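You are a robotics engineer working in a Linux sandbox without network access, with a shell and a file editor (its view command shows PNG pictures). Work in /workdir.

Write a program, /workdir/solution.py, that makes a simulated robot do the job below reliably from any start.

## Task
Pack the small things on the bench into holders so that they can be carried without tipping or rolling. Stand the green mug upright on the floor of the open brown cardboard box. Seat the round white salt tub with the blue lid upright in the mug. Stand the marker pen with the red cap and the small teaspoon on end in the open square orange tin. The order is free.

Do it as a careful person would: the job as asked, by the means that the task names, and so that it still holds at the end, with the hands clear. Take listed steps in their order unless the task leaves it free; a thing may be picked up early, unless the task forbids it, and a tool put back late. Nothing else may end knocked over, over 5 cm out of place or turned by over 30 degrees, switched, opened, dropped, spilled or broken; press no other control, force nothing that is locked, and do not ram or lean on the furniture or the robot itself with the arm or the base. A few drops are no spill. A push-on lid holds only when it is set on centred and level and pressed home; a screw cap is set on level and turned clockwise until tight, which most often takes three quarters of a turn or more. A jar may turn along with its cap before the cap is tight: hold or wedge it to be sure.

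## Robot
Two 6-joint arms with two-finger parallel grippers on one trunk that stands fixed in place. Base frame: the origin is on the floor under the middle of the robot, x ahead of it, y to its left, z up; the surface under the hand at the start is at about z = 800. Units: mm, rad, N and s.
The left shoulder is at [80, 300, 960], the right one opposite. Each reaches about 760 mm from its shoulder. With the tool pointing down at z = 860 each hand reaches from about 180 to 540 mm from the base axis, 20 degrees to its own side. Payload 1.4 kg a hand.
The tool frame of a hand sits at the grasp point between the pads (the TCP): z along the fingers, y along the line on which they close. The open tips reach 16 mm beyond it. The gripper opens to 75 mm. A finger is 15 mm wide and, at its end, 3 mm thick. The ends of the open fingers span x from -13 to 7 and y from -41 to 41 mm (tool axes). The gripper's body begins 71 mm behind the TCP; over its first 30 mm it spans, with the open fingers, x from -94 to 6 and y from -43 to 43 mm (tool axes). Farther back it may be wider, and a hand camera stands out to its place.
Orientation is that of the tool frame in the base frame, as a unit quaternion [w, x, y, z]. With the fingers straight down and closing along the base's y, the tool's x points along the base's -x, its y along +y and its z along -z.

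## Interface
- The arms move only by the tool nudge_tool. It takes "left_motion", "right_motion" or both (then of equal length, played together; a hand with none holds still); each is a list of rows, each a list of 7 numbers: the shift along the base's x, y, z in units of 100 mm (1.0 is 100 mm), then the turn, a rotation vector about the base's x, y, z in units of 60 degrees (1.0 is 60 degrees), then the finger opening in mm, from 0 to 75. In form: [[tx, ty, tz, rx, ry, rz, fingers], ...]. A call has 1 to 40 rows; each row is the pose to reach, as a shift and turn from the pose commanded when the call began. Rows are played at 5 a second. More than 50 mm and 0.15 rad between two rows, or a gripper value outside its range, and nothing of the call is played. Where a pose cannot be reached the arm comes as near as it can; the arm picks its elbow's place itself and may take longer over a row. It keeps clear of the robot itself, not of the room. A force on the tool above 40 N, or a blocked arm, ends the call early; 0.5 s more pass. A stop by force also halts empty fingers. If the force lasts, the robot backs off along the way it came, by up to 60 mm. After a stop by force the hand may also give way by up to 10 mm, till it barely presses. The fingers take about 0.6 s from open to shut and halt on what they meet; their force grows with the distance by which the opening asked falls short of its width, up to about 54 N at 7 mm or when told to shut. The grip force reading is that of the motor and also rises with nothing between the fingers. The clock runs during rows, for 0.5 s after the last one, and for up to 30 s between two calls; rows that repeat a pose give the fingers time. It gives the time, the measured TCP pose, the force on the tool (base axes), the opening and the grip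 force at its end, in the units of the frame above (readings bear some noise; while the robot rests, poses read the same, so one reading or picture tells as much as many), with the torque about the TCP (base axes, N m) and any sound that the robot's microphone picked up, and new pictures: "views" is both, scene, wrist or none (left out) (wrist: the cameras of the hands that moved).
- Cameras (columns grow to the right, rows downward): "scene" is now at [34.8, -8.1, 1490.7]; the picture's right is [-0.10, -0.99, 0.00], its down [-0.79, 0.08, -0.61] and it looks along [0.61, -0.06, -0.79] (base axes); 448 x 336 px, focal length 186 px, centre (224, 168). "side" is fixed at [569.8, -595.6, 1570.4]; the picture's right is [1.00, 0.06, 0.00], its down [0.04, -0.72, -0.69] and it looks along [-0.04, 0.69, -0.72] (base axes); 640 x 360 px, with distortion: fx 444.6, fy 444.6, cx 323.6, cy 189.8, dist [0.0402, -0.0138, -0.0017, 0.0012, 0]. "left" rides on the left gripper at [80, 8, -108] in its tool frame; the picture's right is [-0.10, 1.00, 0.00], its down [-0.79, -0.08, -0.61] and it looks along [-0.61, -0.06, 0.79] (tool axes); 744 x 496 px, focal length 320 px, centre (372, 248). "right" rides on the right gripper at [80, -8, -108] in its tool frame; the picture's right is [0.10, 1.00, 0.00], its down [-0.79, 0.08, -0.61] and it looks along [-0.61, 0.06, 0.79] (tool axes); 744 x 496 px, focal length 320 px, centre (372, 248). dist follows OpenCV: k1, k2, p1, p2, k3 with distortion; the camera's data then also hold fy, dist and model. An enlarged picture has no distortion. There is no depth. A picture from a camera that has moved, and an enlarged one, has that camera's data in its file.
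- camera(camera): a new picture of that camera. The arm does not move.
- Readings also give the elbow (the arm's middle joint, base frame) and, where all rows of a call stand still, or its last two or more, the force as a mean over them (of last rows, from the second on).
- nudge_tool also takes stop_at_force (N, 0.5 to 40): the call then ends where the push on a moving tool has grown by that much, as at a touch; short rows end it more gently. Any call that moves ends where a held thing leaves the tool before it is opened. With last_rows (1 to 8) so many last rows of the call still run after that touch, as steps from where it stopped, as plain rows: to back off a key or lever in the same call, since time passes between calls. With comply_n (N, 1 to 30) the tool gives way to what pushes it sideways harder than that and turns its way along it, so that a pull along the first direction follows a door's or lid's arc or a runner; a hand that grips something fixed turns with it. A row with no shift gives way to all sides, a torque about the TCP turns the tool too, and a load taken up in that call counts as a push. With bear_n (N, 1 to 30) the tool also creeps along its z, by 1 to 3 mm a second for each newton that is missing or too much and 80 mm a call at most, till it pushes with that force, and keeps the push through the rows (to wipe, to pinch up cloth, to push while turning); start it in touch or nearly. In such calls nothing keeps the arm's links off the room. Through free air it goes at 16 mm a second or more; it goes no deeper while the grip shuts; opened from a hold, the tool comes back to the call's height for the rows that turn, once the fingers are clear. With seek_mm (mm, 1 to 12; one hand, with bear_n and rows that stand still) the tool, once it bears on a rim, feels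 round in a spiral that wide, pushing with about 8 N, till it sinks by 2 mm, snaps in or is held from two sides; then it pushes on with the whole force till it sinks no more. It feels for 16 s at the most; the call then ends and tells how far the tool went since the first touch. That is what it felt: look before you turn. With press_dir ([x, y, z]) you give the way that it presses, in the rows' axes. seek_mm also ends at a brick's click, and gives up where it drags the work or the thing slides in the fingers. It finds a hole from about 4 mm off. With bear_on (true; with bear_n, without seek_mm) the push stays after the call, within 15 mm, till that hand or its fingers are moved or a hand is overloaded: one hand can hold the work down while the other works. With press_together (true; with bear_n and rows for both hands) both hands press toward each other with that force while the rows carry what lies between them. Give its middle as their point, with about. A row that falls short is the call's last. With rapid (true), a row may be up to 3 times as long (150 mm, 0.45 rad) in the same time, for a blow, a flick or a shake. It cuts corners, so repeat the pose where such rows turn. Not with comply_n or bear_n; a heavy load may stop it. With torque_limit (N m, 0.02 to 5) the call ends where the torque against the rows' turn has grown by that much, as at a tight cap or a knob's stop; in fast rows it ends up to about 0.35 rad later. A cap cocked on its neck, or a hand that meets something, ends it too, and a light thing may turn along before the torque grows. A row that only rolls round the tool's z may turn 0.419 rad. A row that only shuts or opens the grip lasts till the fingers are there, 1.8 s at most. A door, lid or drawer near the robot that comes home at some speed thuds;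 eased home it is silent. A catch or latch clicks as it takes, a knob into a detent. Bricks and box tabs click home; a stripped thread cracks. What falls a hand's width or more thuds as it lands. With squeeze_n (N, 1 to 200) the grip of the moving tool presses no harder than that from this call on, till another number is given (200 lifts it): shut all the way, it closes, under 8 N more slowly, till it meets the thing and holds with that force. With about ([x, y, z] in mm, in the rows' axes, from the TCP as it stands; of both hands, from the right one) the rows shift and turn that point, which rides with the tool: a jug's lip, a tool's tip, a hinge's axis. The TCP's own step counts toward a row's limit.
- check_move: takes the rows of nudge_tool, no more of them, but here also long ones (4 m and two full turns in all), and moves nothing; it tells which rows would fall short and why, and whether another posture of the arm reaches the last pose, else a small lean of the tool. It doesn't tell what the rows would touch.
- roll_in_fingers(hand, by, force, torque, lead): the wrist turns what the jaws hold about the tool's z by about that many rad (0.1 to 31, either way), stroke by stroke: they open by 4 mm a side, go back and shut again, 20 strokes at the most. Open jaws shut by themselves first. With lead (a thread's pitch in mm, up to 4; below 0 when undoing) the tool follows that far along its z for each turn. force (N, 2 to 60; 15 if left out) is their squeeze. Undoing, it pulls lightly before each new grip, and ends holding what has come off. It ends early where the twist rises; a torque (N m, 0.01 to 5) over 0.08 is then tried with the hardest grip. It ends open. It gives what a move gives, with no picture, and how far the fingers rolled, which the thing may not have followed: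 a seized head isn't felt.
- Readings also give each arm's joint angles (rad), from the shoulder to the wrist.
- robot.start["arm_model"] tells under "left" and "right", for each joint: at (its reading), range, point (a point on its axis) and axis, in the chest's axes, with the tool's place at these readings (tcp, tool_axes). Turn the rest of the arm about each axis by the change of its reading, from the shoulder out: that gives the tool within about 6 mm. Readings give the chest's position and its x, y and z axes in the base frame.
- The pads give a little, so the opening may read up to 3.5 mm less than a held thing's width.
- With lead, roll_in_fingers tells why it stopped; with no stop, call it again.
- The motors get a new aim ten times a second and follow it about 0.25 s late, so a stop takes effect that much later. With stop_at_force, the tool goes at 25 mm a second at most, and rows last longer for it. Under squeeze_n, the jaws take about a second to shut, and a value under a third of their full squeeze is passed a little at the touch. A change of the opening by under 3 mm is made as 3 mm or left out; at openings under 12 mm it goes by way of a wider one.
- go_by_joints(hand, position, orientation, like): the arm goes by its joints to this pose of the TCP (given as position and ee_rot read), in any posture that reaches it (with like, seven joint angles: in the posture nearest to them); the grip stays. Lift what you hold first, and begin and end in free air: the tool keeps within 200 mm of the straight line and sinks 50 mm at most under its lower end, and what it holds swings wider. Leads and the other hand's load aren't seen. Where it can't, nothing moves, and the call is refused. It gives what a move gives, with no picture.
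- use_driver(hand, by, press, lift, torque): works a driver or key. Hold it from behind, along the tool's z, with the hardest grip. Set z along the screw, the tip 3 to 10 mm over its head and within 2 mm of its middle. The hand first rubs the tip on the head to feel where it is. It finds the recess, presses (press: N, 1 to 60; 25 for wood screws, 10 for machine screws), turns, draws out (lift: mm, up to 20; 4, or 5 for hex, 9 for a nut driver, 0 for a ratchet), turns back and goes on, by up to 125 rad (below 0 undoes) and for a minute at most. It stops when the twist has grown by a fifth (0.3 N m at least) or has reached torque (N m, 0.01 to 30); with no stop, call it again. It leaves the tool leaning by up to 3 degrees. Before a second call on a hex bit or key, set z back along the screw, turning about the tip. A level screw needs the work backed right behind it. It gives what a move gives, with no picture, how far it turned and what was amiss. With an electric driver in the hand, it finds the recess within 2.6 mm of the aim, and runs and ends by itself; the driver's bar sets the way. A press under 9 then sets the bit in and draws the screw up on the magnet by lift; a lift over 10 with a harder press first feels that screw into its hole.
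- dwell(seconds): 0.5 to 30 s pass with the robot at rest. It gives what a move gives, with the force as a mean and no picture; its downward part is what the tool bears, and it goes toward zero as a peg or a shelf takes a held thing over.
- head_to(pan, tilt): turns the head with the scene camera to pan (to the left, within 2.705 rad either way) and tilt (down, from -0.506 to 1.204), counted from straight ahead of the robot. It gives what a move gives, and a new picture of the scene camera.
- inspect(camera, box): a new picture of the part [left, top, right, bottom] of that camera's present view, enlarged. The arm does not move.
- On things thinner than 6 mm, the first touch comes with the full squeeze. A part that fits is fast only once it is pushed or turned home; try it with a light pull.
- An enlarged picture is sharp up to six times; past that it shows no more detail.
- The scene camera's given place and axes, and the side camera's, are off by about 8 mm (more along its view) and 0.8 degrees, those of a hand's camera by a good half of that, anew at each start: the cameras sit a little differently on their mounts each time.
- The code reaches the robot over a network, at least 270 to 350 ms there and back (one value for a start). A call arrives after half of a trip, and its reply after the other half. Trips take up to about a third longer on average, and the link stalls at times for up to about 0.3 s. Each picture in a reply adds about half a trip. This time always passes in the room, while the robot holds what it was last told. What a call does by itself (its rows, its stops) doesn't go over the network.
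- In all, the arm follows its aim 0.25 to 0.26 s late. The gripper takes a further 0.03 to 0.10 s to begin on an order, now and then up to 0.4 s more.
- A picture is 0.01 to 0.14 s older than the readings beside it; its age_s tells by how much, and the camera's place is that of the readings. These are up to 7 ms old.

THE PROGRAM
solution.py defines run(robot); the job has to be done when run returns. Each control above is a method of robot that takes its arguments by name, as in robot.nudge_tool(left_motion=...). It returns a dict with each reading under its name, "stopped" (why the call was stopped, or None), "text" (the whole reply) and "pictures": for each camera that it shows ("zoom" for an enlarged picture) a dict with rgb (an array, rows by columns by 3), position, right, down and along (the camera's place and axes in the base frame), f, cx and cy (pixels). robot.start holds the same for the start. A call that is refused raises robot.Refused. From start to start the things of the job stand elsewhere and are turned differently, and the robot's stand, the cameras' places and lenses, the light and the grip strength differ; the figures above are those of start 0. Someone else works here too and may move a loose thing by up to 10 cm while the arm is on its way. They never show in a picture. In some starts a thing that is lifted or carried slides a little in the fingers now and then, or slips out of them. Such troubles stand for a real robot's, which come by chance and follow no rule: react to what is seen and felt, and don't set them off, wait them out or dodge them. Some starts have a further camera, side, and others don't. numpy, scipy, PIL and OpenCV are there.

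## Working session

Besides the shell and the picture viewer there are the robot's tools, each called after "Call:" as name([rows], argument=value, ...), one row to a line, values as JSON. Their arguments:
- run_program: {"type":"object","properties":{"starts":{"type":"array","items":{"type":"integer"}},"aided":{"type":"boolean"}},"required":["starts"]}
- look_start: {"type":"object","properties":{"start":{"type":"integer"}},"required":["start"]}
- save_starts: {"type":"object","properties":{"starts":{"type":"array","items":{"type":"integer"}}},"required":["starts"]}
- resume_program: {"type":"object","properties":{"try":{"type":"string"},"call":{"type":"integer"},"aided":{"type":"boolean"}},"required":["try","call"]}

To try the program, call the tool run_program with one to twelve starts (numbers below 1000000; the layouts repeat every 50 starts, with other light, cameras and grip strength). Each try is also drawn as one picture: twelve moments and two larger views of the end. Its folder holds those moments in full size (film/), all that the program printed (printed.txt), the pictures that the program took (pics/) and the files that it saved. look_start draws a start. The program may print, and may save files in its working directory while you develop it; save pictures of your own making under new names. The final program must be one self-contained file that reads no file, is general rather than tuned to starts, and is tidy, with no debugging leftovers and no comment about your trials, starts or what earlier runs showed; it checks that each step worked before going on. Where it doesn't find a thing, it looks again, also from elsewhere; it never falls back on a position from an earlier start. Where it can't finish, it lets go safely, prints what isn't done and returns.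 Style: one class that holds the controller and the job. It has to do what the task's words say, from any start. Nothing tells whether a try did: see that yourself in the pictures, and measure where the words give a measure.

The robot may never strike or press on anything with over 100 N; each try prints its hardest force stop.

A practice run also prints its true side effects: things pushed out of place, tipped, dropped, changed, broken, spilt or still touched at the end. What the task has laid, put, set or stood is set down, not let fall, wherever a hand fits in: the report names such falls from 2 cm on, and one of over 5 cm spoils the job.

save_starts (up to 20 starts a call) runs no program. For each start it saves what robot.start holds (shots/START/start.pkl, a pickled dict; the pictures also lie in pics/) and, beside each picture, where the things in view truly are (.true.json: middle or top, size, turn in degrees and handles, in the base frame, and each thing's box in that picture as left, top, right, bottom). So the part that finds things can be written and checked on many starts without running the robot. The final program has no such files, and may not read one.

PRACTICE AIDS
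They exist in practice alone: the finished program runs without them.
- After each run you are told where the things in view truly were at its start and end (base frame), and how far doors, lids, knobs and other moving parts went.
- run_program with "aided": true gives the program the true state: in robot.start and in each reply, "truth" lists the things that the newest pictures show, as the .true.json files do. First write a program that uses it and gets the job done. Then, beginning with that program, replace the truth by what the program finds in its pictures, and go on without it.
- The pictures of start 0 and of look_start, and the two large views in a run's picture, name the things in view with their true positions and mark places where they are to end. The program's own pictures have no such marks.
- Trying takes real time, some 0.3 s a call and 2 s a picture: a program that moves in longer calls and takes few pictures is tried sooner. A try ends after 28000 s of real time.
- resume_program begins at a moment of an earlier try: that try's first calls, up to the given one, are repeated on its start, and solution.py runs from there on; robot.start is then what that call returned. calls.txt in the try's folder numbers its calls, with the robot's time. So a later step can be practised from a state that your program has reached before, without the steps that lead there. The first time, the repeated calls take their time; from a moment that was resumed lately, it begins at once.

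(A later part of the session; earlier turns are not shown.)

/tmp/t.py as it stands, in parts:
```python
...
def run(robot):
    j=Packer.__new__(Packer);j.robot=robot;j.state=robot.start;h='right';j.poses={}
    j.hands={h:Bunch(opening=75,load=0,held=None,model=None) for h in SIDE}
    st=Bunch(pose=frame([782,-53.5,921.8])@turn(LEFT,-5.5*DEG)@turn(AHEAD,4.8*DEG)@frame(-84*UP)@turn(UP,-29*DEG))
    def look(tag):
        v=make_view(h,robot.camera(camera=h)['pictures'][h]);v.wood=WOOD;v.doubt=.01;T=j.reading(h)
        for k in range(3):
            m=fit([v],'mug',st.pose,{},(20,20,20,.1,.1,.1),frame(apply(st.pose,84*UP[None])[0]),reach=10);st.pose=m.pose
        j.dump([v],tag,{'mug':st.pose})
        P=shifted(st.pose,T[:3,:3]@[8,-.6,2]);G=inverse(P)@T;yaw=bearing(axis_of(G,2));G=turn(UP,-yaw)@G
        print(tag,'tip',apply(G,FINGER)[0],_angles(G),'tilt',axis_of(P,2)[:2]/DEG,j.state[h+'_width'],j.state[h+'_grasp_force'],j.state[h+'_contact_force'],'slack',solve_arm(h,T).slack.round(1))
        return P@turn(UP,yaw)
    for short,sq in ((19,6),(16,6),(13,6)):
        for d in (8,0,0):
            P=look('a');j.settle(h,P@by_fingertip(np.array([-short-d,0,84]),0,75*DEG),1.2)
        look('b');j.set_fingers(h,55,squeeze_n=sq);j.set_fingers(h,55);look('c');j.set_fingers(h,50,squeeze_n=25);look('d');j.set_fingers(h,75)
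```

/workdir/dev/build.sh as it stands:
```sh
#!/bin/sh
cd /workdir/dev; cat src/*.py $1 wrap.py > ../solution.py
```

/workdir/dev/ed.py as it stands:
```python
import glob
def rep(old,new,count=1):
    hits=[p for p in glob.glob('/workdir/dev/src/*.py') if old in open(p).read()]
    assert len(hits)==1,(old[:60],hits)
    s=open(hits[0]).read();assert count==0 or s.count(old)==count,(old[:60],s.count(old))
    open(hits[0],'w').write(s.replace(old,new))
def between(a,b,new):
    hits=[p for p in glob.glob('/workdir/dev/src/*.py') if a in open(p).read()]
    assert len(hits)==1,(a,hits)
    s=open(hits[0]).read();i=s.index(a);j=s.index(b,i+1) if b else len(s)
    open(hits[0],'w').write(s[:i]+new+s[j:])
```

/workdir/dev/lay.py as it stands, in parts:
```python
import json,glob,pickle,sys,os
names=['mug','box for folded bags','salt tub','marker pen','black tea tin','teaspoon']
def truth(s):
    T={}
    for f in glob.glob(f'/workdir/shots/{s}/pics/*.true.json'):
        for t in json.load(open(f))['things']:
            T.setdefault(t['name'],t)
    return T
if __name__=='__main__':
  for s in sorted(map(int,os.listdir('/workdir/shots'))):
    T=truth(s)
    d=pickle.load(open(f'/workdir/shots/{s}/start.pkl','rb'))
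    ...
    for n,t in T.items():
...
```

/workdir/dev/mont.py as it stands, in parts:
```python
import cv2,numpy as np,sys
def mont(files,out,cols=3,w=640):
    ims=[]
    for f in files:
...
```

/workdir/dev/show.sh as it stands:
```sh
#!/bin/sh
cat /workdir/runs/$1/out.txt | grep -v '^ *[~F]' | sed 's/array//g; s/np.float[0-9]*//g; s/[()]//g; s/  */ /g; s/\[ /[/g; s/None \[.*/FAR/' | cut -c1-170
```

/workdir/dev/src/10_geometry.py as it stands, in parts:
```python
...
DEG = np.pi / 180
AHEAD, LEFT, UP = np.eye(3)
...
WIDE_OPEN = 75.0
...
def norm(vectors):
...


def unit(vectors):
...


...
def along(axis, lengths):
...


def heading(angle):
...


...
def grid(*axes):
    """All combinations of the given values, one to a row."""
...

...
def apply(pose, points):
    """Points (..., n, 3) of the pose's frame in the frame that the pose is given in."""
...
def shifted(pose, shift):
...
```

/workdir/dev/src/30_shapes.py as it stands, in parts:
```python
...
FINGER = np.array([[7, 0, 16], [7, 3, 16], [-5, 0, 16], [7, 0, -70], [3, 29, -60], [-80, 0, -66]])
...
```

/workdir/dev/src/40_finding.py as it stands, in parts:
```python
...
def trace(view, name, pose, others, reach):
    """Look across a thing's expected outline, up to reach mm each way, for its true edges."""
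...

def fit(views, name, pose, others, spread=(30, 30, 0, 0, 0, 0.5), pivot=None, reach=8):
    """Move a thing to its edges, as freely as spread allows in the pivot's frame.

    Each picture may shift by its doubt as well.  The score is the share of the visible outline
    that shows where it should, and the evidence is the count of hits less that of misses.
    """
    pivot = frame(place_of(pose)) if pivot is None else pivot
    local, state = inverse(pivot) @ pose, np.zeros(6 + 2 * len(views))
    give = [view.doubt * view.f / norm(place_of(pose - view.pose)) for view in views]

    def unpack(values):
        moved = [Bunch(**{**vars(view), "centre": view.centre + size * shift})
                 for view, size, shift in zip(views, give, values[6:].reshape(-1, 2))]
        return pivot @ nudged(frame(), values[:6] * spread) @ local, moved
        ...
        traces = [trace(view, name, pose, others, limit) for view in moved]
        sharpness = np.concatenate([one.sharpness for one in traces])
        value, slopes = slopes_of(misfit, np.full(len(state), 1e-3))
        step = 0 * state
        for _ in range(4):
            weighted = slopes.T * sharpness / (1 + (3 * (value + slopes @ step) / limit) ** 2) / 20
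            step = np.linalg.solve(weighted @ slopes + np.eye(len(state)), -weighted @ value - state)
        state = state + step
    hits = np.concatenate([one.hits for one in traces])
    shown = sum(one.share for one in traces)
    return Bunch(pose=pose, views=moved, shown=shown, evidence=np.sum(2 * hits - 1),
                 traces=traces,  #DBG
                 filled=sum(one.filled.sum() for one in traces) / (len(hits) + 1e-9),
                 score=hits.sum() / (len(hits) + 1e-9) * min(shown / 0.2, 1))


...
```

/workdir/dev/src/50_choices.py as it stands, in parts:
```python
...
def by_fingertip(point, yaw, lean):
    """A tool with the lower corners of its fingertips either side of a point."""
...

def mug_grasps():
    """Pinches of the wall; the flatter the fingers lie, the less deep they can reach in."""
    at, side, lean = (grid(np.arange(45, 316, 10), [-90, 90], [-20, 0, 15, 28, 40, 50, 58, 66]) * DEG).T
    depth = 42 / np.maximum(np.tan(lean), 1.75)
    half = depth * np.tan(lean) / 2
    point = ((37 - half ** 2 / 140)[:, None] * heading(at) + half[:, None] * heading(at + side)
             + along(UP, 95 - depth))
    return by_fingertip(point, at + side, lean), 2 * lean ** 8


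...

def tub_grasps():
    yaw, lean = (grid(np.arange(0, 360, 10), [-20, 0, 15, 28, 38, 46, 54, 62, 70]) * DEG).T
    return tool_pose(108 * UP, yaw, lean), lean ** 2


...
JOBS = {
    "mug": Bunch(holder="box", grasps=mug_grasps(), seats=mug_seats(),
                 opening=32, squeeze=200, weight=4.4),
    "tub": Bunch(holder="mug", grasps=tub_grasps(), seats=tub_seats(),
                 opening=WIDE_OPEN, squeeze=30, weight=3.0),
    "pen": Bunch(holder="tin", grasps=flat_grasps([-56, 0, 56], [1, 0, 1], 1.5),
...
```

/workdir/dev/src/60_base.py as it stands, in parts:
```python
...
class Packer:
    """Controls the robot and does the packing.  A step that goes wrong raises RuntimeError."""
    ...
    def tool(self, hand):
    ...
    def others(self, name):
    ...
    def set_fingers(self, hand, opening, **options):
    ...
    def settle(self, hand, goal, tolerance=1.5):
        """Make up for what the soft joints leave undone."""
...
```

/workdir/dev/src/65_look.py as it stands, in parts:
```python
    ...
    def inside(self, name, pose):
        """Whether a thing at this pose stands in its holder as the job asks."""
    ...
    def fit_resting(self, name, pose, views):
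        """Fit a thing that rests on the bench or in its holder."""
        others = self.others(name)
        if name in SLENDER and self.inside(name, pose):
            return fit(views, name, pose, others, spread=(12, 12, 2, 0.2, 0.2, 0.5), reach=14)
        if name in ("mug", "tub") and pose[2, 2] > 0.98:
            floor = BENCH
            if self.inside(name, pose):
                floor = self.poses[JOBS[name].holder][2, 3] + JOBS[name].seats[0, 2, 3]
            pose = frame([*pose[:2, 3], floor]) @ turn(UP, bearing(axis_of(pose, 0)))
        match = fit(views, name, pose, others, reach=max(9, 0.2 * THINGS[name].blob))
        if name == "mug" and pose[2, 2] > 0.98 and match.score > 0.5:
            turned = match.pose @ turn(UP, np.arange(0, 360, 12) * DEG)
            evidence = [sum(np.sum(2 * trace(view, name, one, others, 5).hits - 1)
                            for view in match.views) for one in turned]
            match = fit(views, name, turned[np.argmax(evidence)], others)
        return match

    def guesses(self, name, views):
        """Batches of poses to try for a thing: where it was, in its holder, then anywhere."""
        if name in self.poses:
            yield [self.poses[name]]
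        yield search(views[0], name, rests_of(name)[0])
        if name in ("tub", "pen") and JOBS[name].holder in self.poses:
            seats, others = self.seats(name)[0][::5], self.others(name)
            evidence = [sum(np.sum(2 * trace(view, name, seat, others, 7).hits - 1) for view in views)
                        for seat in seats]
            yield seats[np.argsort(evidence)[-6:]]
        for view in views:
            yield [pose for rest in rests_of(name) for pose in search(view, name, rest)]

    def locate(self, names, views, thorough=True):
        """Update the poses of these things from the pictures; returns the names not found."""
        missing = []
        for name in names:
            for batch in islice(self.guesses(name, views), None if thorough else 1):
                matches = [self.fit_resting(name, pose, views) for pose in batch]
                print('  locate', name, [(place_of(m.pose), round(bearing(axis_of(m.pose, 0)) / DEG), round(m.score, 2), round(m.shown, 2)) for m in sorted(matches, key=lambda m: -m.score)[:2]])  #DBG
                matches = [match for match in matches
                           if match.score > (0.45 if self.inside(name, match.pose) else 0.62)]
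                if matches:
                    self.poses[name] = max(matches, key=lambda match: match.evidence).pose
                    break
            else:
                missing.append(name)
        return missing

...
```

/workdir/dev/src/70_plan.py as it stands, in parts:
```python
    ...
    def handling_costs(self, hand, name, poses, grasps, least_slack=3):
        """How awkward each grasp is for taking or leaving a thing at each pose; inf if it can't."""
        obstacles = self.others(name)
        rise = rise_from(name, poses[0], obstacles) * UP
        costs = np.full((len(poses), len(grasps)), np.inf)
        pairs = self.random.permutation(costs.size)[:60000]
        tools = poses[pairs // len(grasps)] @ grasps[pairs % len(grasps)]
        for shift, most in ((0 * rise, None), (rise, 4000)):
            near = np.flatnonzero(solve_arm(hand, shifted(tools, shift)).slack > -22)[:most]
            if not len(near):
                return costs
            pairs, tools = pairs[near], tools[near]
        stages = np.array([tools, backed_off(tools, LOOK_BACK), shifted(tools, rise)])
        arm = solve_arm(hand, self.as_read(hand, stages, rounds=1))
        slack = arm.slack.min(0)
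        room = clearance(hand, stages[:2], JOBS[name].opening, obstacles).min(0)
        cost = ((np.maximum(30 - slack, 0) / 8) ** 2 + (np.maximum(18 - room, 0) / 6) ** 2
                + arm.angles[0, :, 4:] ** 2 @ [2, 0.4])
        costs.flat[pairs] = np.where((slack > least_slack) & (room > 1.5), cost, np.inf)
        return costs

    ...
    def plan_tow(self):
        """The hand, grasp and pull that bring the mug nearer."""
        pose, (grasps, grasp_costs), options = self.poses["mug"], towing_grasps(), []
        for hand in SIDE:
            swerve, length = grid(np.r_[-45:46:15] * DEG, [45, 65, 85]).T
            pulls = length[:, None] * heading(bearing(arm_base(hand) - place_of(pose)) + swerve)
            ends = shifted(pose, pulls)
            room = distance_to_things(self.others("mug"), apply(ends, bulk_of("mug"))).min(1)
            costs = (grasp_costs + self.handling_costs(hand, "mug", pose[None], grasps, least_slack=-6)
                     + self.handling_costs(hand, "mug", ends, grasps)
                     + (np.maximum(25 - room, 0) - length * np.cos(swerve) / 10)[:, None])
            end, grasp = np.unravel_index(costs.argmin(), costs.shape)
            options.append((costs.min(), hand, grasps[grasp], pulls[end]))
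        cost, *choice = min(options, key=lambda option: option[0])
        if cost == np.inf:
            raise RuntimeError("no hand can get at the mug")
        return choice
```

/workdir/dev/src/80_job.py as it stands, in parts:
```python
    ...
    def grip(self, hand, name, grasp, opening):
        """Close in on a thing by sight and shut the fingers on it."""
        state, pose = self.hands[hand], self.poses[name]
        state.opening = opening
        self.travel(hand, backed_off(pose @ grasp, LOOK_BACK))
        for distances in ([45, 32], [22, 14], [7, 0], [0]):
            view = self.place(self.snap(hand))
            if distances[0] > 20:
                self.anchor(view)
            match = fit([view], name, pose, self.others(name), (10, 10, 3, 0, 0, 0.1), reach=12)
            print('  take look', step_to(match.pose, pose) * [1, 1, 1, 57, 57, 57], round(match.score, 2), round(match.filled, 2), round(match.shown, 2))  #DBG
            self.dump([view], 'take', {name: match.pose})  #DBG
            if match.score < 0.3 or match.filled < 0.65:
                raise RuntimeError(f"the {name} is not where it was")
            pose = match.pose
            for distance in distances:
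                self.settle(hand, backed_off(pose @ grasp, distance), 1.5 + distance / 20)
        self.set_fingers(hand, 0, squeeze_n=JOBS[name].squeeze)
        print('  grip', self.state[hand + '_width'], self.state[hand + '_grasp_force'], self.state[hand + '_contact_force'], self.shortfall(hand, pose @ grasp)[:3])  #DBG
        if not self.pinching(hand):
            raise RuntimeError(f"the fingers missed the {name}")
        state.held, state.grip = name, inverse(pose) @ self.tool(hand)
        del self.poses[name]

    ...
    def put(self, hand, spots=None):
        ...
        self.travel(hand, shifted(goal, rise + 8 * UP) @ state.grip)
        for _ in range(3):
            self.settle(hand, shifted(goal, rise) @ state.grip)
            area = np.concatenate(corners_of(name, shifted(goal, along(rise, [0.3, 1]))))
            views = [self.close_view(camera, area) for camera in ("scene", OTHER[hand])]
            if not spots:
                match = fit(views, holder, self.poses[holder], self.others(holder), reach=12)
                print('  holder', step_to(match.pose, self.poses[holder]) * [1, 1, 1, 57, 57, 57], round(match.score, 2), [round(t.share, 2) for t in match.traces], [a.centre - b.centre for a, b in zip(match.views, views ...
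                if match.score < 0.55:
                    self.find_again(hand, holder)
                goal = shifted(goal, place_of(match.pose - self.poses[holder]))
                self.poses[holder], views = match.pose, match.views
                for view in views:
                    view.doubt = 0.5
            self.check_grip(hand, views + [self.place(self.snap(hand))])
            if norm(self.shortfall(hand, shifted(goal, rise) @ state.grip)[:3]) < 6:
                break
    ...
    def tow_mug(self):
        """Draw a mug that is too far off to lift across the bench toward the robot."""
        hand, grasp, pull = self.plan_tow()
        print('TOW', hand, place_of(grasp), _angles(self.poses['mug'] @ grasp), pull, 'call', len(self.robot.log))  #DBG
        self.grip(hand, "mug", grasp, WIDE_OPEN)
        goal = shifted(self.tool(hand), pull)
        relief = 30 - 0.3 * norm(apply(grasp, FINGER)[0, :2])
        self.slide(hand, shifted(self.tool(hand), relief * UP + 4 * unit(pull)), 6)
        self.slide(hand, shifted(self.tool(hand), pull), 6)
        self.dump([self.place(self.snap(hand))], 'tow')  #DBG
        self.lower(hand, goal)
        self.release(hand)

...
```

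```bash
cd /workdir/dev && python3 - <<'E'
s=open('/tmp/t.py').read()
s=s[:s.index('    for short,sq')]+'''    for short,sq in ((13,20),(11,20),(9,20),(7,200)):
        for d in (8,0,0):
            P=look('a');j.settle(h,P@by_fingertip(np.array([-short-d,0,82]),0,73*DEG),1.2)
        look('b')
        try: j.set_fingers(h,55,squeeze_n=sq);look('c');j.set_fingers(h,55);j.set_fingers(h,55);look('d')
        except RuntimeError: pass
        j.set_fingers(h,75)
'''
open('/tmp/t.py','w').write(s)
E
./build.sh /tmp/t.py
```

```text
(no output)
```

Call:
resume_program(try="019_start31", call=85)

```text
start 31: the program ran to its end; ended at 237 s after 89 calls; force stops 0; side effects: mug tipped; mug is still touched; picture: runs/021_start31/film.png
truly, at the start (base frame, mm): mug middle [804.0, -62.0, 847.0], turned -28.0 degrees; salt tub middle [422.0, 235.0, 861.0], turned -22.0 degrees; marker pen middle [553.0, 82.0, 809.0], turned 129.0 degrees; black tea tin middle [527.0, -131.0, 856.0], turned -10.0 degrees; teaspoon middle [374.0, -154.0, 807.0], turned -178.0 degrees; rubber stamp middle [630.0, -590.0, 839.0], turned -90.0 degrees; flour scoop middle [760.0, -445.0, 821.0], turned 0.0 degrees; lid middle [780.0, -280.0, 809.0], turned -90.0 degrees; left packing bench drawer middle [623.0, 88.0, 672.0], slid to 0.0 (shut 0.0, open 620.0); box for folded bags middle [740.0, 209.0, 845.0], turned 11.0 degrees; right packing bench drawer middle [623.0, -628.0, 672.0], slid to 0.0 (shut 0.0, open 620.0)
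truly, at the end (base frame, mm): mug middle [778.0, -121.0, 834.0], turned -38.0 degrees; salt tub middle [422.0, 235.0, 861.0], turned -22.0 degrees; marker pen middle [553.0, 82.0, 809.0], turned 129.0 degrees; black tea tin middle [498.0, -186.0, 856.0], turned -11.0 degrees; teaspoon middle [374.0, -154.0, 807.0], turned -178.0 degrees; lid middle [780.0, -280.0, 809.0], turned -90.0 degrees; plastic bag middle [1011.0, -201.0, 812.0], its own corners [[943.0, -378.0, 820.0], [1102.0, -367.0, 824.0], [1057.0, 11.0, 811.0], [937.0, 8.0, 817.0]], 68% lying open; left packing bench drawer middle [623.0, 88.0, 672.0], slid to 0.0 (shut 0.0, open 620.0); box for folded bags middle [740.0, 209.0, 845.0], turned 11.0 degrees; flour scoop middle [760.0, -445.0, 821.0], turned 0.0 degrees; plastic bag middle [958.0, 258.0, 813.0], its own corners [[878.0, 61.0, 800.0], [1077.0, 81.0, 818.0], [995.0, 504.0, 810.0], [860.0, 479.0, 804.0]], 71% lying open
truly, parts that move: left packing bench drawer slides from 0 (shut) to 620 (open) mm: 0 at the start, 0 to 0 on the way, 0 at the end; right packing bench drawer slides from 0 (shut) to 620 (open) mm: 0 at the start, 0 to 0 on the way, 0 at the end
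```

```bash
cd /workdir/dev && ./show.sh 021_start31 | uniq | grep -v '^a' | head -50
```

```text
b tip [-12.7 -0. 82.6] -0/73/0 tilt [-6. -5.] 75.0 0.1 [-8.8, -3.0, 0.9] slack 24.6
!! 17 stopped in row 5 right hand: the held thing left the tool; the commanded pose is now the measured one []
b tip [-5.6 7.7 93.4] 0/75/-1 tilt [-3.9 -5.1] 75.0 0.1 [4.1, 2.4, 5.4] slack 10.5
c tip [-9.5 9.9 91.6] -0/74/0 tilt [-4.5 -4.2] 54.7 0.4 [-3.4, -0.9, 5.2] slack 10.8
d tip [-9.4 10. 91.6] -0/74/0 tilt [-4.5 -4.2] 54.7 0.1 [-3.8, 0.4, 6.3] slack 10.8
b tip [9.2 -1.5 85.7] -2/74/6 tilt [4.4 -15.8] 74.7 0.0 [-2.8, -0.8, 1.0] slack 3.7
c tip [11.8 -11.1 80.6] -3/71/9 tilt [2.6 -13.5] 53.8 0.3 [-2.4, -0.4, 0.9] slack 3.6
d tip [7.8 -9.3 80.4] -3/72/8 tilt [3.2 -14. ] 53.8 0.0 [-2.5, -0.4, 0.8] slack 3.6
b tip [-91.5 -13.1 44. ] 0/72/-0 tilt [16.3 -20.8] 74.9 0.1 [-5.5, -1.6, -0.9] slack 3.1
c tip [-104.1 -24.6 30.7] 1/80/-8 tilt [24.5 -25.5] 54.9 0.3 [-2.8, -1.2, -2.0] slack 2.7
d tip [-101.4 -24.1 19.5] 1/86/-9 tilt [29.6 -24.3] 54.9 0.1 [-2.9, -1.8, -1.7] slack 2.7
cpu 3.673418298
```

```bash
cd /workdir/dev && python3 - <<'E'
from ed import *
between('def mug_grasps():','def tub_grasps','''def wall_pinches(at, side, lean, depth, beyond):
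    """Fingers along the mug's wall, their tips this far under the rim and beyond the angle at."""
    point = ((37 - beyond ** 2 / 140)[:, None] * heading(at) + beyond[:, None] * heading(at + side)
             + along(UP, 95 - depth))
    return by_fingertip(point, at + side, lean)


def mug_grasps():
    """Pinches of the wall; the flatter the fingers lie, the less deep they can reach in."""
    at, side, lean = (grid(np.r_[45:316:10], [-90, 90], [-20, 0, 15, 28, 40, 50, 58, 66]) * DEG).T
    depth = 42 / np.maximum(np.tan(lean), 1.75)
    return wall_pinches(at, side, lean, depth, depth * np.tan(lean) / 2), 2 * lean ** 8


def towing_grasps():
    """Fingertip pinches of the mug's rim or handle, which reach farther but are too slight to carry."""
    at, side, lean, beyond = (grid(np.r_[40:321:5], [-90, 90], [62, 67, 72, 76, 80], [3, 7, 12])
                              * [DEG, DEG, DEG, 1]).T
    depth = (beyond + 14) / np.tan(lean)
    skew, slant = (grid(np.r_[-45:46:5], [55, 62, 69]) * DEG).T
    handle = by_fingertip([69, 0, 60] - 12 * heading(skew), np.pi + skew, slant)
    return (np.concatenate([wall_pinches(at, side, lean, depth, beyond), handle]),
            np.concatenate([25 / depth + 15 / beyond, 8 * skew ** 2]))


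''')
rep('''        self.grip(hand, "mug", grasp, WIDE_OPEN)
        goal = shifted(self.tool(hand), pull)
        relief = 30 - 0.3 * norm(apply(grasp, FINGER)[0, :2])
''','''        opening, relief = (50, 12) if norm(apply(grasp, FINGER)[0, :2]) > 50 else (24, 28)
        self.grip(hand, "mug", grasp, opening)
        goal = shifted(self.tool(hand), pull)
''')
rep('(room > 1.5), cost','(room > 1), cost')
E
./build.sh; python3 plantest.py mug 3 7 31 20 5 23 2 | cut -c1-60
cat > only_mug.py <<'E'
for _n in ('tub','pen','spoon'): JOBS[_n].skip=True
_done=Packer.done
Packer.done=lambda s,n: _done(s,n) or n!='mug'
MOST_TRIES=3
E
./build.sh only_mug.py
```

```text
 3 | mug (tow r 69 r59 s11) INF 1s
 7 | mug (tow r 69 r59 s19) INF 1s
31 | mug (tow r 80 r37 s7) INF 1s
20 | mug (tow r 72 r38 s27) INF 1s
 5 | mug (tow l 72 r38 s32) INF 1s
23 | mug (tow r 55 r58 s35) R23 66 s11 > L1 50 s28 2s
 2 | mug (tow l 72 r38 s38) L13 66 s15 1s
```

Call:
run_program(starts=[31,81,20,5])

```text
start 31: the program ran to its end; ended at 310 s after 208 calls; force stops 0; side effects: none; picture: runs/022_start31/film.png
truly, at the start (base frame, mm): mug middle [804.0, -62.0, 847.0], turned -28.0 degrees; salt tub middle [422.0, 235.0, 861.0], turned -22.0 degrees; marker pen middle [553.0, 82.0, 809.0], turned 129.0 degrees; black tea tin middle [527.0, -131.0, 856.0], turned -10.0 degrees; teaspoon middle [374.0, -154.0, 807.0], turned -178.0 degrees; rubber stamp middle [630.0, -590.0, 839.0], turned -90.0 degrees; flour scoop middle [760.0, -445.0, 821.0], turned 0.0 degrees; lid middle [780.0, -280.0, 809.0], turned -90.0 degrees; left packing bench drawer middle [623.0, 88.0, 672.0], slid to 0.0 (shut 0.0, open 620.0); box for folded bags middle [740.0, 209.0, 845.0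], turned 11.0 degrees; right packing bench drawer middle [623.0, -628.0, 672.0], slid to 0.0 (shut 0.0, open 620.0)
truly, at the end (base frame, mm): mug middle [729.0, 242.0, 851.0], turned 17.0 degrees; salt tub middle [422.0, 235.0, 861.0], turned -22.0 degrees; marker pen middle [553.0, 82.0, 809.0], turned 129.0 degrees; black tea tin middle [527.0, -131.0, 856.0], turned -10.0 degrees; teaspoon middle [374.0, -154.0, 807.0], turned -178.0 degrees
truly, parts that move: left packing bench drawer slides from 0 (shut) to 620 (open) mm: 0 at the start, 0 to 0 on the way, 0 at the end; right packing bench drawer slides from 0 (shut) to 620 (open) mm: 0 at the start, 0 to 0 on the way, 0 at the end; price checker switch turns from -7 (shut) to 7 (open) degrees: -7 at the start, -7 to -7 on the way, -7 at the end

start 81: the program ran to its end; ended at 306 s after 224 calls; force stops 0; side effects: none; picture: runs/022_start81/film.png
truly, at the start (base frame, mm): mug middle [804.0, -62.0, 847.0], turned -28.0 degrees; bag box top [740.0, 209.0, 804.0], turned 11.0 degrees; salt tub middle [422.0, 235.0, 861.0], turned -22.0 degrees; marker pen middle [553.0, 82.0, 809.0], turned 129.0 degrees; black tea tin middle [527.0, -131.0, 856.0], turned -10.0 degrees; teaspoon middle [374.0, -154.0, 807.0], turned -178.0 degrees; rubber stamp middle [630.0, -590.0, 839.0], turned -90.0 degrees; flour scoop middle [760.0, -445.0, 821.0], turned 0.0 degrees; lid middle [780.0, -280.0, 809.0], turned -90.0 degrees; left packing bench drawer middle [623.0, 88.0, 672.0], slid to 0.0 (shut 0.0, open 620.0); box for folded bags middle [740.0, 209.0, 845.0], turned 11.0 degrees; right packing bench drawer middle [623.0, -628.0, 672.0], slid to 0.0 (shut 0.0,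 open 620.0)
truly, at the end (base frame, mm): mug middle [722.0, 238.0, 851.0], turned 9.0 degrees; bag box top [740.0, 209.0, 804.0], turned 11.0 degrees; salt tub middle [422.0, 235.0, 861.0], turned -22.0 degrees; marker pen middle [553.0, 82.0, 809.0], turned 129.0 degrees; black tea tin middle [527.0, -131.0, 856.0], turned -10.0 degrees; teaspoon middle [374.0, -154.0, 807.0], turned -178.0 degrees
truly, parts that move: left packing bench drawer slides from 0 (shut) to 620 (open) mm: 0 at the start, 0 to 0 on the way, 0 at the end; right packing bench drawer slides from 0 (shut) to 620 (open) mm: 0 at the start, 0 to 0 on the way, 0 at the end; price checker switch turns from -7 (shut) to 7 (open) degrees: -7 at the start, -7 to -7 on the way, -7 at the end

start 20: the program ran to its end; ended at 292 s after 210 calls; force stops 0; side effects: none; picture: runs/022_start20/film.png
truly, at the start (base frame, mm): mug middle [752.0, -69.0, 847.0], turned 90.0 degrees; bag box top [738.0, 298.0, 804.0], turned 154.0 degrees; salt tub middle [517.0, 250.0, 861.0], turned -80.0 degrees; marker pen middle [415.0, 104.0, 809.0], turned 9.0 degrees; black tea tin middle [661.0, -219.0, 856.0], turned -4.0 degrees; teaspoon middle [514.0, -281.0, 807.0], turned -158.0 degrees; box for folded bags middle [738.0, 298.0, 845.0], turned 154.0 degrees; rubber stamp middle [680.0, -590.0, 839.0], turned -90.0 degrees; left packing bench drawer middle [673.0, 88.0, 672.0], slid to 0.0 (shut 0.0, open 620.0); flour scoop middle [810.0, -445.0, 821.0], turned 0.0 degrees; lid middle [830.0, -280.0, 809.0], turned -90.0 degrees
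truly, at the end (base frame, mm): mug middle [762.0, -101.0, 847.0], turned 76.0 degrees; bag box top [738.0, 298.0, 804.0], turned 154.0 degrees; salt tub middle [517.0, 250.0, 861.0], turned -80.0 degrees; marker pen middle [415.0, 104.0, 809.0], turned 9.0 degrees; black tea tin middle [661.0, -219.0, 856.0], turned -4.0 degrees; teaspoon middle [514.0, -281.0, 807.0], turned -158.0 degrees
truly, parts that move: left packing bench drawer slides from 0 (shut) to 620 (open) mm: 0 at the start, 0 to 0 on the way, 0 at the end

start 5: the program ran to its end; ended at 209 s after 154 calls; force stops 0; side effects: none; picture: runs/022_start5/film.png
truly, at the start (base frame, mm): mug middle [753.0, 47.0, 847.0], turned 8.0 degrees; bag box top [627.0, 284.0, 804.0], turned 175.0 degrees; salt tub middle [409.0, 169.0, 861.0], turned 7.0 degrees; marker pen middle [395.0, 21.0, 809.0], turned 20.0 degrees; black tea tin middle [484.0, -229.0, 856.0], turned -2.0 degrees; teaspoon middle [341.0, -314.0, 807.0], turned 86.0 degrees; box for folded bags middle [627.0, 284.0, 845.0], turned 175.0 degrees; rubber stamp middle [580.0, -540.0, 839.0], turned -90.0 degrees; left packing bench drawer middle [573.0, 138.0, 672.0], slid to 0.0 (shut 0.0, open 620.0); flour scoop middle [710.0, -395.0, 821.0], turned 0.0 degrees; lid middle [730.0, -230.0, 809.0], turned -90.0 degrees; right packing bench drawer middle [573.0, -578.0, 672.0], slid to 0.0 (shut 0.0, open 620.0); ink pad middle [590.0, -670.0, 808.0], turned -90.0 degrees
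truly, at the end (base frame, mm): mug middle [623.0, 313.0, 851.0], turned 26.0 degrees; bag box top [627.0, 284.0, 804.0], turned 175.0 degrees; salt tub middle [409.0, 169.0, 861.0], turned 7.0 degrees; marker pen middle [395.0, 21.0, 809.0], turned 20.0 degrees; black tea tin middle [484.0, -229.0, 856.0], turned -2.0 degrees; teaspoon middle [341.0, -314.0, 807.0], turned 86.0 degrees; rubber stamp middle [580.0, -540.0, 839.0], turned -90.0 degrees; box for folded bags middle [627.0, 284.0, 845.0], turned 175.0 degrees
truly, parts that move: left packing bench drawer slides from 0 (shut) to 620 (open) mm: 0 at the start, 0 to 0 on the way, 0 at the end; right packing bench drawer slides from 0 (shut) to 620 (open) mm: 0 at the start, 0 to 0 on the way, 0 at the end; price checker switch turns from -7 (shut) to 7 (open) degrees: -7 at the start, -7 to -7 on the way, -7 at the end
```

```bash
cd /workdir/dev && python3 sum.py 022; grep -h ' grip' ../runs/022_*/out.txt; python3 mont.py /tmp/m.jpg 3 420 $(ls ../runs/022_*/*tow*.jpg | head -6)
```

```text
5: TOW L -32/76 @58 | FAR1 | mug L 2.2 -20/58 @95 | All is packed.
20: Trouble: the box is nowhere to be seen. | TOW R 11/72 @123 | mug R 14.0 relay 42/50 @177 | Trouble: the mug is not where it was. | Not done: the mug is not in the box.
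31: TOW R 36/76 @56 | mug R 16.5 relay 31/66 @97 | mug L 2.4 -44/58 @155 | All is packed.
81: TOW R 37/76 @56 | mug R 16.2 relay 29/66 @99 | mug L 2.9 -44/58 @152 | FAR1 | All is packed.
  grip 4.4 58.8 [-7.2, -1.7, 0.5] [ 0.6  1.1 -0.7]
  grip 4.7 60.1 [-3.8, -0.7, 0.8] [-1.1  1.2 -1.3]
  grip 8.1 59.9 [0.0, 0.6, 2.4] [-2.2 -0.6 -3.7]
  grip 9.1 60.5 [-1.9, 0.0, 1.5] [-1.9  0.2 -1.5]
  grip 6.0 50.0 [-5.6, 3.0, 1.8] [0.5 0.3 0.1]
  grip 9.8 49.4 [-4.8, 2.1, 1.5] [-1.5 -1.2 -0.7]
  grip 4.5 59.9 [-6.3, -1.8, 0.8] [-1.2  0.8 -0. ]
  grip 8.7 59.9 [-4.3, -0.7, 1.4] [-1.1  0.5 -2.2]
  grip 8.8 60.0 [-3.9, 2.7, 1.8] [-1.4 -1.8 -1.7]
```

```bash
cd /workdir/dev && ./show.sh 022_start20 | grep 'locate box\|locate mug\|heights\|mount\|anchor\|take\|Trouble\|MOVE\|TOW' | head -44 | cut -c1-130; python3 mont.py /tmp/m.jpg 3 520 $(ls ../runs/022_start20/*survey*.jpg | head -3) $(ls ../runs/022_*/*tow*.jpg | head -3)
```

```text
 locate box [[740. , 303.4, 800. ], 155, 0.71, 1.0, [740.2, 304. , 800. ], 56, 0.28, 1.0]
 locate mug [[760. , -83.7, 800. ], 90, 0.93, 1.0, [760. , -83.7, 800. ], 90, 0.93, 1.0]
heights [3.4 6.5 11.2]
left mount [-3.5 -3.6 1.6] unmatched []
park anchor True
right mount [3.7 2.1 -3.6] unmatched []
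park anchor True
 locate box [[730. , 304.4, 800. ], 155, 0.68, 1.0, [717. , 299.7, 800. ], 65, 0.47, 1.0]
 locate mug [[748.7, -79.9, 800. ], 91, 0.95, 1.0, [748.7, -79.9, 800. ], 91, 0.95, 1.0]
 locate box [[730.4, 304.3, 800. ], 155, 0.6, 2.85]
 locate mug [[748.6, -79.9, 800. ], 91, 0.79, 2.83]
 locate box [[730.1, 304.4, 800. ], 155, 0.6, 2.85]
 locate box [[730.3, 304.4, 800. ], 155, 0.6, 2.85, [734.3, 305.5, 800. ], 57, 0.28, 2.81]
 locate box [[730.3, 304.4, 800. ], 155, 0.6, 2.85, [734.3, 305.5, 800. ], 57, 0.28, 2.81]
 locate box [[790.1, 276.1, 800. ], 155, 0.26, 3.0, [799.9, 279.1, 800. ], 76, 0.14, 3.0]
 locate box [[689.7, 218.8, 800. ], 151, 0.16, 2.73, [707.6, 214.3, 800. ], 62, 0.12, 2.76]
 locate box [[732.9, 299.7, 800. ], 155, 0.44, 0.74, [738.6, 300. , 800. ], 57, 0.26, 0.8]
 locate box [[732.9, 299.7, 800. ], 155, 0.44, 0.74, [738.6, 300. , 800. ], 57, 0.26, 0.8]
 locate box [[154.1, -274.1, 800. ], 171, 0.48, 0.44, [146.2, -264.7, 800. ], 81, 0.41, 0.42]
 locate box [[154.1, -274.1, 800. ], 171, 0.48, 0.44, [146.2, -264.7, 800. ], 81, 0.41, 0.42]
 locate box [[747.9, 298.2, 800. ], 156, 0.56, 0.89, [742.9, 313.2, 800. ], 50, 0.4, 0.84]
 locate box [[747.9, 298.2, 800. ], 156, 0.56, 0.89, [742.9, 313.2, 800. ], 50, 0.4, 0.84]
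 locate box [[815.7, 286.5, 800. ], 9, 0.42, 0.47, [827.3, 278.2, 800. ], 99, 0.41, 0.49]
 locate box [[815.7, 286.5, 800. ], 9, 0.42, 0.47, [827.3, 278.2, 800. ], 99, 0.41, 0.49]
 locate box [[727.1, 304.6, 800. ], 156, 0.54, 0.54, [713.5, 299.9, 800. ], 67, 0.51, 0.52]
 locate box [[727.1, 304.6, 800. ], 156, 0.54, 0.54, [713.5, 299.9, 800. ], 67, 0.51, 0.52]
 locate box [[743.7, 304.8, 800. ], 147, 0.3, 0.6, [749.4, 301.9, 800. ], 141, 0.27, 0.52]
 locate box [[743.7, 304.8, 800. ], 147, 0.3, 0.6, [749.4, 301.9, 800. ], 141, 0.27, 0.52]
 locate box []
 locate box []
 locate box [[733.2, 305. , 800. ], 154, 0.54, 1.0, [733.2, 305.1, 800. ], 154, 0.54, 1.0]
 locate box [[733.2, 305. , 800. ], 154, 0.54, 1.0, [733.2, 305.1, 800. ], 154, 0.54, 1.0]
Trouble: the box is nowhere to be seen.
 locate box [[730.3, 304.3, 800. ], 155, 0.6, 2.87, [749.3, 300.5, 800. ], 59, 0.23, 2.9]
 locate box [[730.3, 304.3, 800. ], 155, 0.6, 2.87, [749.3, 300.5, 800. ], 59, 0.23, 2.9]
 locate box [[790.5, 275.9, 800. ], 155, 0.25, 3.0, [793.6, 268.5, 800. ], 59, 0.13, 3.0]
 locate box [[689.3, 219. , 800. ], 151, 0.18, 2.73, [707. , 218.8, 800. ], 60, 0.13, 2.76]
 locate mug [[748.6, -79.9, 800. ], 91, 0.75, 3.0]
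 locate box [[732.9, 300.2, 800. ], 155, 0.48, 0.74, [739.4, 300.6, 800. ], 57, 0.25, 0.8]
 locate box [[732.9, 300.2, 800. ], 155, 0.48, 0.74, [739.4, 300.6, 800. ], 57, 0.25, 0.8]
 locate box [[153.9, -258. , 800. ], 74, 0.34, 0.44, [157.3, -251.8, 800. ], 171, 0.33, 0.45]
 locate box [[153.9, -258. , 800. ], 74, 0.34, 0.44, [157.3, -251.8, 800. ], 171, 0.33, 0.45]
 locate box [[731.4, 305.3, 800. ], 155, 0.79, 0.77, [743.2, 314.3, 800. ], 48, 0.42, 0.83]
TOW right [-35.6 -5.2 98.2] 11/72/0 [-84.9 -4. -0. ] call 123
```

View /tmp/m.jpg

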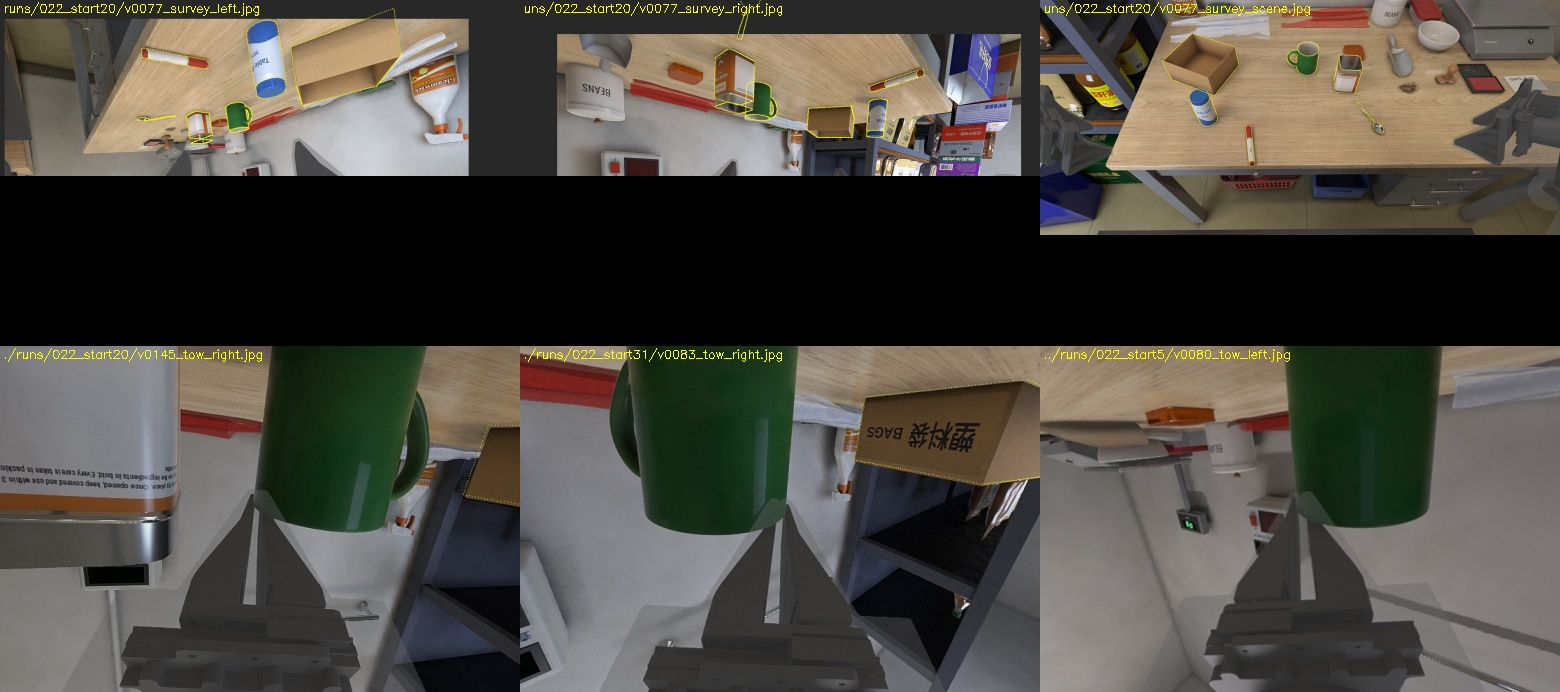

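```bash
cd /workdir/dev && cat > scores.py <<'E'
import sys,glob,re,collections,numpy as np
H=collections.defaultdict(list)
for pat in sys.argv[1:]:
  for f in glob.glob(f'/workdir/runs/{pat}_*/out.txt'):
    for l in open(f):
        if l.startswith('  locate'):
            n=l.split()[1];l=re.sub(r'np.float\d+|array','',l)
            for p,y,s,sh in eval(l[l.index('['):])[:1]: H[n,sh>1.01].append(s)
for k in sorted(H): print(k,np.histogram(H[k],np.r_[0,.2,.3,.35,.4,.45,.5,.55,.6,.65,.7,.8,1.01])[0])
print('bins 0 .2 .3 .35 .4 .45 .5 .55 .6 .65 .7 .8')
E
python3 scores.py 012 019 022;  ./show.sh 022_start20 | sed -n '/^TOW/,$p' | grep 'locate mug\|take\|Trouble\|MOVE\|TOW' | cut -c1-100
```

```text
('box', False) [ 0  0  6  0  4  6  8  2  0  1  3 24]
('box', True) [  4   4   0   0   0   0   0   6  11  11   6 101]
('mug', False) [ 0  0  0  0  0  0  0  0  0  0  0 28]
('mug', True) [ 4  0  0  0  0  0  0  0  0  0 39 87]
('pen', False) [166  22   9  14  16   9   9  12   2   3   1  13]
('pen', True) [34 57 10  5  0  0  0  7  5  1  5 70]
('spoon', False) [16  7  2  1  4  0  0  2  0  0  0 16]
('spoon', True) [23  8  3 11 14  7  7  4  3 16 33 31]
('tin', False) [ 0  0  0  0  0  0  0  0  0  0  0 14]
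('tin', True) [ 2  0  0  0  0  0  0  2 15 43 65 14]
('tub', False) [ 0  0  0  0  0  0  0  0  0  0  0 28]
('tub', True) [ 0  0  0  0  0  0  0  0  0 11 37 78]
bins 0 .2 .3 .35 .4 .45 .5 .55 .6 .65 .7 .8
TOW right [-35.6 -5.2 98.2] 11/72/0 [-84.9 -4. -0. ] call 123
 take look [-2.9 2.4 0.8 0. 0. 0. ] 0.71 0.91 0.68
 take look [0.5 0.2 1.1 0. 0. 0.3] 1.0 0.96 0.73
 take look [1.3 -2.6 0. 0. 0. -0.1] 0.99 0.97 0.75
 take look [0.7 -0.6 -0. 0. 0. -0.2] 0.98 0.97 0.75
 locate mug [[670.3, -86.7, 800. ], 87, 0.84, 3.0]
MOVE mug right 14.0 relay [29.8 20.5 86.6] 42/50/0 call 177
 take look [19.1 1.2 5. 0. 0. -0. ] 0.01 0.3 0.82
Trouble: the mug is not where it was.
 locate mug [[658.3, -85.2, 800. ], 65, 0.02, 3.0]
 locate mug [[655.6, -87.4, 800. ], 63, 0.02, 3.0]
 locate mug [[754. , -111.2, 800. ], 77, 0.78, 2.68, [754. , -111.2, 800. ], 77, 0.78, 2.68]
```

```bash
cd /workdir/dev && cat > /tmp/d.py <<'E'
import sys,glob,re,collections,numpy as np
for pat in sys.argv[2:]:
  for f in glob.glob(f'/workdir/runs/{pat}_*/out.txt'):
    S={}
    for l in open(f):
        if l.startswith('  locate '+sys.argv[1]):
            l=re.sub(r'np.float\d+|array','',l)
            for p,y,s,sh in eval(l[l.index('['):])[:1]:
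                if .47<s<.66: S[tuple(int(round(v/10)*10) for v in p)]=(s,sh)
    if S: print(f.split('/')[3],S)
E
python3 /tmp/d.py spoon 012 019 022
```

```text
012_start31 {(370, -160, 800): (0.65, 2.19)}
012_start1 {(410, -230, 800): (0.62, 2.0)}
012_start0 {(450, -350, 800): (0.56, 2.0), (440, -350, 800): (0.58, 2.0), (340, 540, 800): (0.51, 2.0), (330, -180, 800): (0.59, 1.0)}
019_start0 {(340, 470, 800): (0.54, 2.0)}
019_start7 {(280, -80, 810): (0.48, 2.61), (280, -60, 800): (0.49, 2.69)}
019_start31 {(370, -160, 800): (0.64, 2.23)}
019_start3 {(420, -300, 800): (0.53, 2.0)}
022_start20 {(510, -270, 800): (0.63, 2.12)}
```

```bash
cd /workdir/dev && cat replay.py; cat data.py | head -40; python3 mont.py /tmp/m.jpg 2 760 $(ls ../runs/019_start3/*survey*.jpg | tail -2)
```

```text
import pickle,cv2,numpy as np
def unpack(o):
    o=dict(o)
    if o.get('pictures'):o['pictures']={c:dict(p,rgb=cv2.imdecode(p['rgb'],1) if p['rgb'].ndim<3 else p['rgb']) for c,p in o['pictures'].items()}
    return o
class End(BaseException):pass
class Fake:
    class Refused(Exception):pass
    def __init__(s,d,upto=10**9):
        s.log=pickle.load(open(d+'/log.pkl','rb'));s.start=unpack(s.log[0][2]);s.i=0;s.upto=upto
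    def __getattr__(s,n):
        def f(**k):
            s.i+=1
            if s.i>=min(len(s.log),s.upto) or s.log[s.i][0]!=n:raise End(f'{s.i} {n}')
            if isinstance(s.log[s.i][2],str):raise s.Refused(s.log[s.i][2])
            return unpack(s.log[s.i][2])
        return f
import sys,pickle,cv2,numpy as np,glob
sys.path.insert(0,'/workdir/dev');sys.path.insert(0,'/workdir')
from solution import *
from mont import mont
np.set_printoptions(precision=2,suppress=True,linewidth=200)
NAMES={'mug':'mug','tub':'salt tub','tin':'black tea tin','pen':'marker pen','spoon':'teaspoon','box':'box for folded bags'}
def true_pose(t,n):
    return frame([*t['centre'][:2],t['foot_top_z'][0]])@turn(UP,t['yaw']*DEG)@frame([-19 if n=='mug' else 0,0,0])
STARTS=sorted(int(f.split('/')[-1][:-4]) for f in glob.glob('/workdir/dev/cache/*.pkl'))
def load(s):
    c=pickle.load(open(f'/workdir/dev/cache/{s}.pkl','rb'))
    for v in c['views']: v.rgb=v.rgb.astype(np.float32); v.seen=v.seen.astype(np.float32)
    for v in c['views'][1:]:
        tool=v.pose@inverse(shifted(*c['mount'][v.hand]))
        for b in fingers_at(75)+[PALM]: hide(v,apply(tool,b),4)
    c['poses']={n:true_pose(c['truth'][m],n) for n,m in NAMES.items()}
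    return c
def draw(v,poses,name=None,size=300,mm=190):
    """crop about a thing with outline dots"""
    p=poses[name];c=apply(p,np.concatenate([q for _,q in THINGS[name].parts]));c=(c.max(0)+c.min(0))/2
    u=project(v,c);d=max((c-place_of(v.pose))@axis_of(v.pose,2),1);k=size/(mm*v.f/d)
    M=np.array([[k,0,size/2-k*u[0]],[0,k,size/2-k*u[1]]])
    im=cv2.warpAffine(np.ascontiguousarray((v.rgb*(0.5+0.5*v.seen[...,None]))[...,::-1]).astype(np.uint8),M,(size,size),flags=cv2.INTER_CUBIC)
    for col,pts,nn in outline(v,name,p):
        for q in project(v,pts)*k+M[:,2]:
            if abs(q).max()<5000: cv2.circle(im,(int(round(q[0])),int(round(q[1]))),0 if size<350 else 1,(0,255,255),-1)
    return im
PAL=dict(wood=(150,190,220),card=(40,80,130),orange=(0,140,255),red=(0,0,220),green=(0,170,0),blue=(230,80,0),grey=(200,200,200),dark=(40,40,40),white=(255,255,255))
def labels(v):
    colour_map(v,'grey');w=Bunch(**vars(v));w.rgb=np.array([PAL[k] for k in COLOURS],np.float32)[v.colours['nearest']][...,::-1];return w
```

View /tmp/m.jpg

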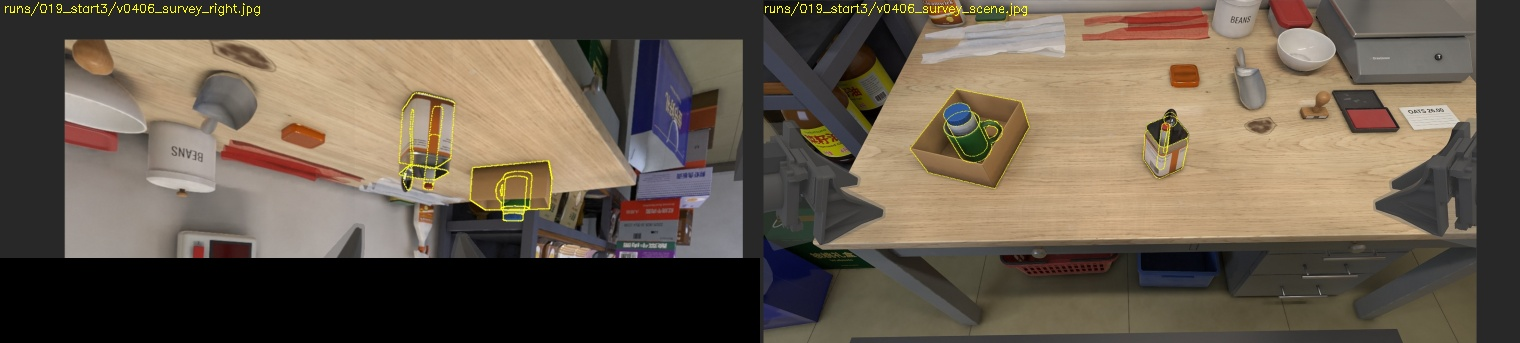

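```bash
cd /workdir/dev && python3 - <<'E'
from ed import *
rep('''    hits = np.concatenate([one.hits for one in traces])
    shown = sum(one.share for one in traces)
    return Bunch(pose=pose, views=moved, shown=shown, evidence=np.sum(2 * hits - 1),
                 traces=traces,  #DBG
                 filled=sum(one.filled.sum() for one in traces) / (len(hits) + 1e-9),
                 score=hits.sum() / (len(hits) + 1e-9) * min(shown / 0.2, 1))
''','''    filled = np.concatenate([one.filled for one in traces])
    best = max(agreement([one]) * min(one.share / 0.5, 1) for one in traces)
    return Bunch(pose=pose, views=moved, evidence=evidence_of(traces),
                 traces=traces, shown=sum(one.share for one in traces),  #DBG
                 filled=filled.sum() / (len(filled) + 1e-9),
                 score=(agreement(traces) + max(agreement(traces), best)) / 2)
''')
rep('''def fit(views, name''','''def evidence_of(traces):
    """The count of outline points that show where they should, less that of the others."""
    return sum(np.sum(2 * one.hits - 1) for one in traces)


def agreement(traces):
    """The share of an outline that shows where it should; hits all on one side count for less."""
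    hits = sum(one.hits.sum() - norm((one.hits - one.hits.mean()) @ unit(one.normals)) / 2
               for one in traces if one.share)
    shown = sum(one.share for one in traces)
    return hits / (sum(len(one.hits) for one in traces) + 1e-9) * min(shown / 0.2, 1)


def fit(views, name''')
rep('''    Each picture may shift by its doubt as well.  The score is the share of the visible outline
    that shows where it should, and the evidence is the count of hits less that of misses.
''','''    Each picture may shift by its doubt as well.  The score, from 0 to 1, tells how well the
    pictures agree with the outline, and filled how much of it has the right colour inside.
''')
rep('''[sum(np.sum(2 * trace(view, name, one, others, 5).hits - 1)
                            for view in match.views) for one in turned]''','''[evidence_of([trace(view, name, one, others, 5) for view in match.views])
                        for one in turned]''')
rep('''[sum(np.sum(2 * trace(view, name, seat, others, 7).hits - 1) for view in views)''','''[evidence_of([trace(view, name, seat, others, 7) for view in views])''')
rep('(0.45 if self.inside(name, match.pose) else 0.62)','(0.35 if self.inside(name, match.pose) else sure)')
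rep('''        missing = []
        for name in names:''','''        missing, sure = [], 0.55 if len(views) == 1 else 0.48
        for name in names:''')
rep('if match.score < 0.55:','if match.score < 0.4:')
rep('match.score < 0.3 or','match.score < 0.25 or')
rep('[45, 65, 85]','[45, 65, 85, 105]')
E
./build.sh
```

```text
(no output)
```

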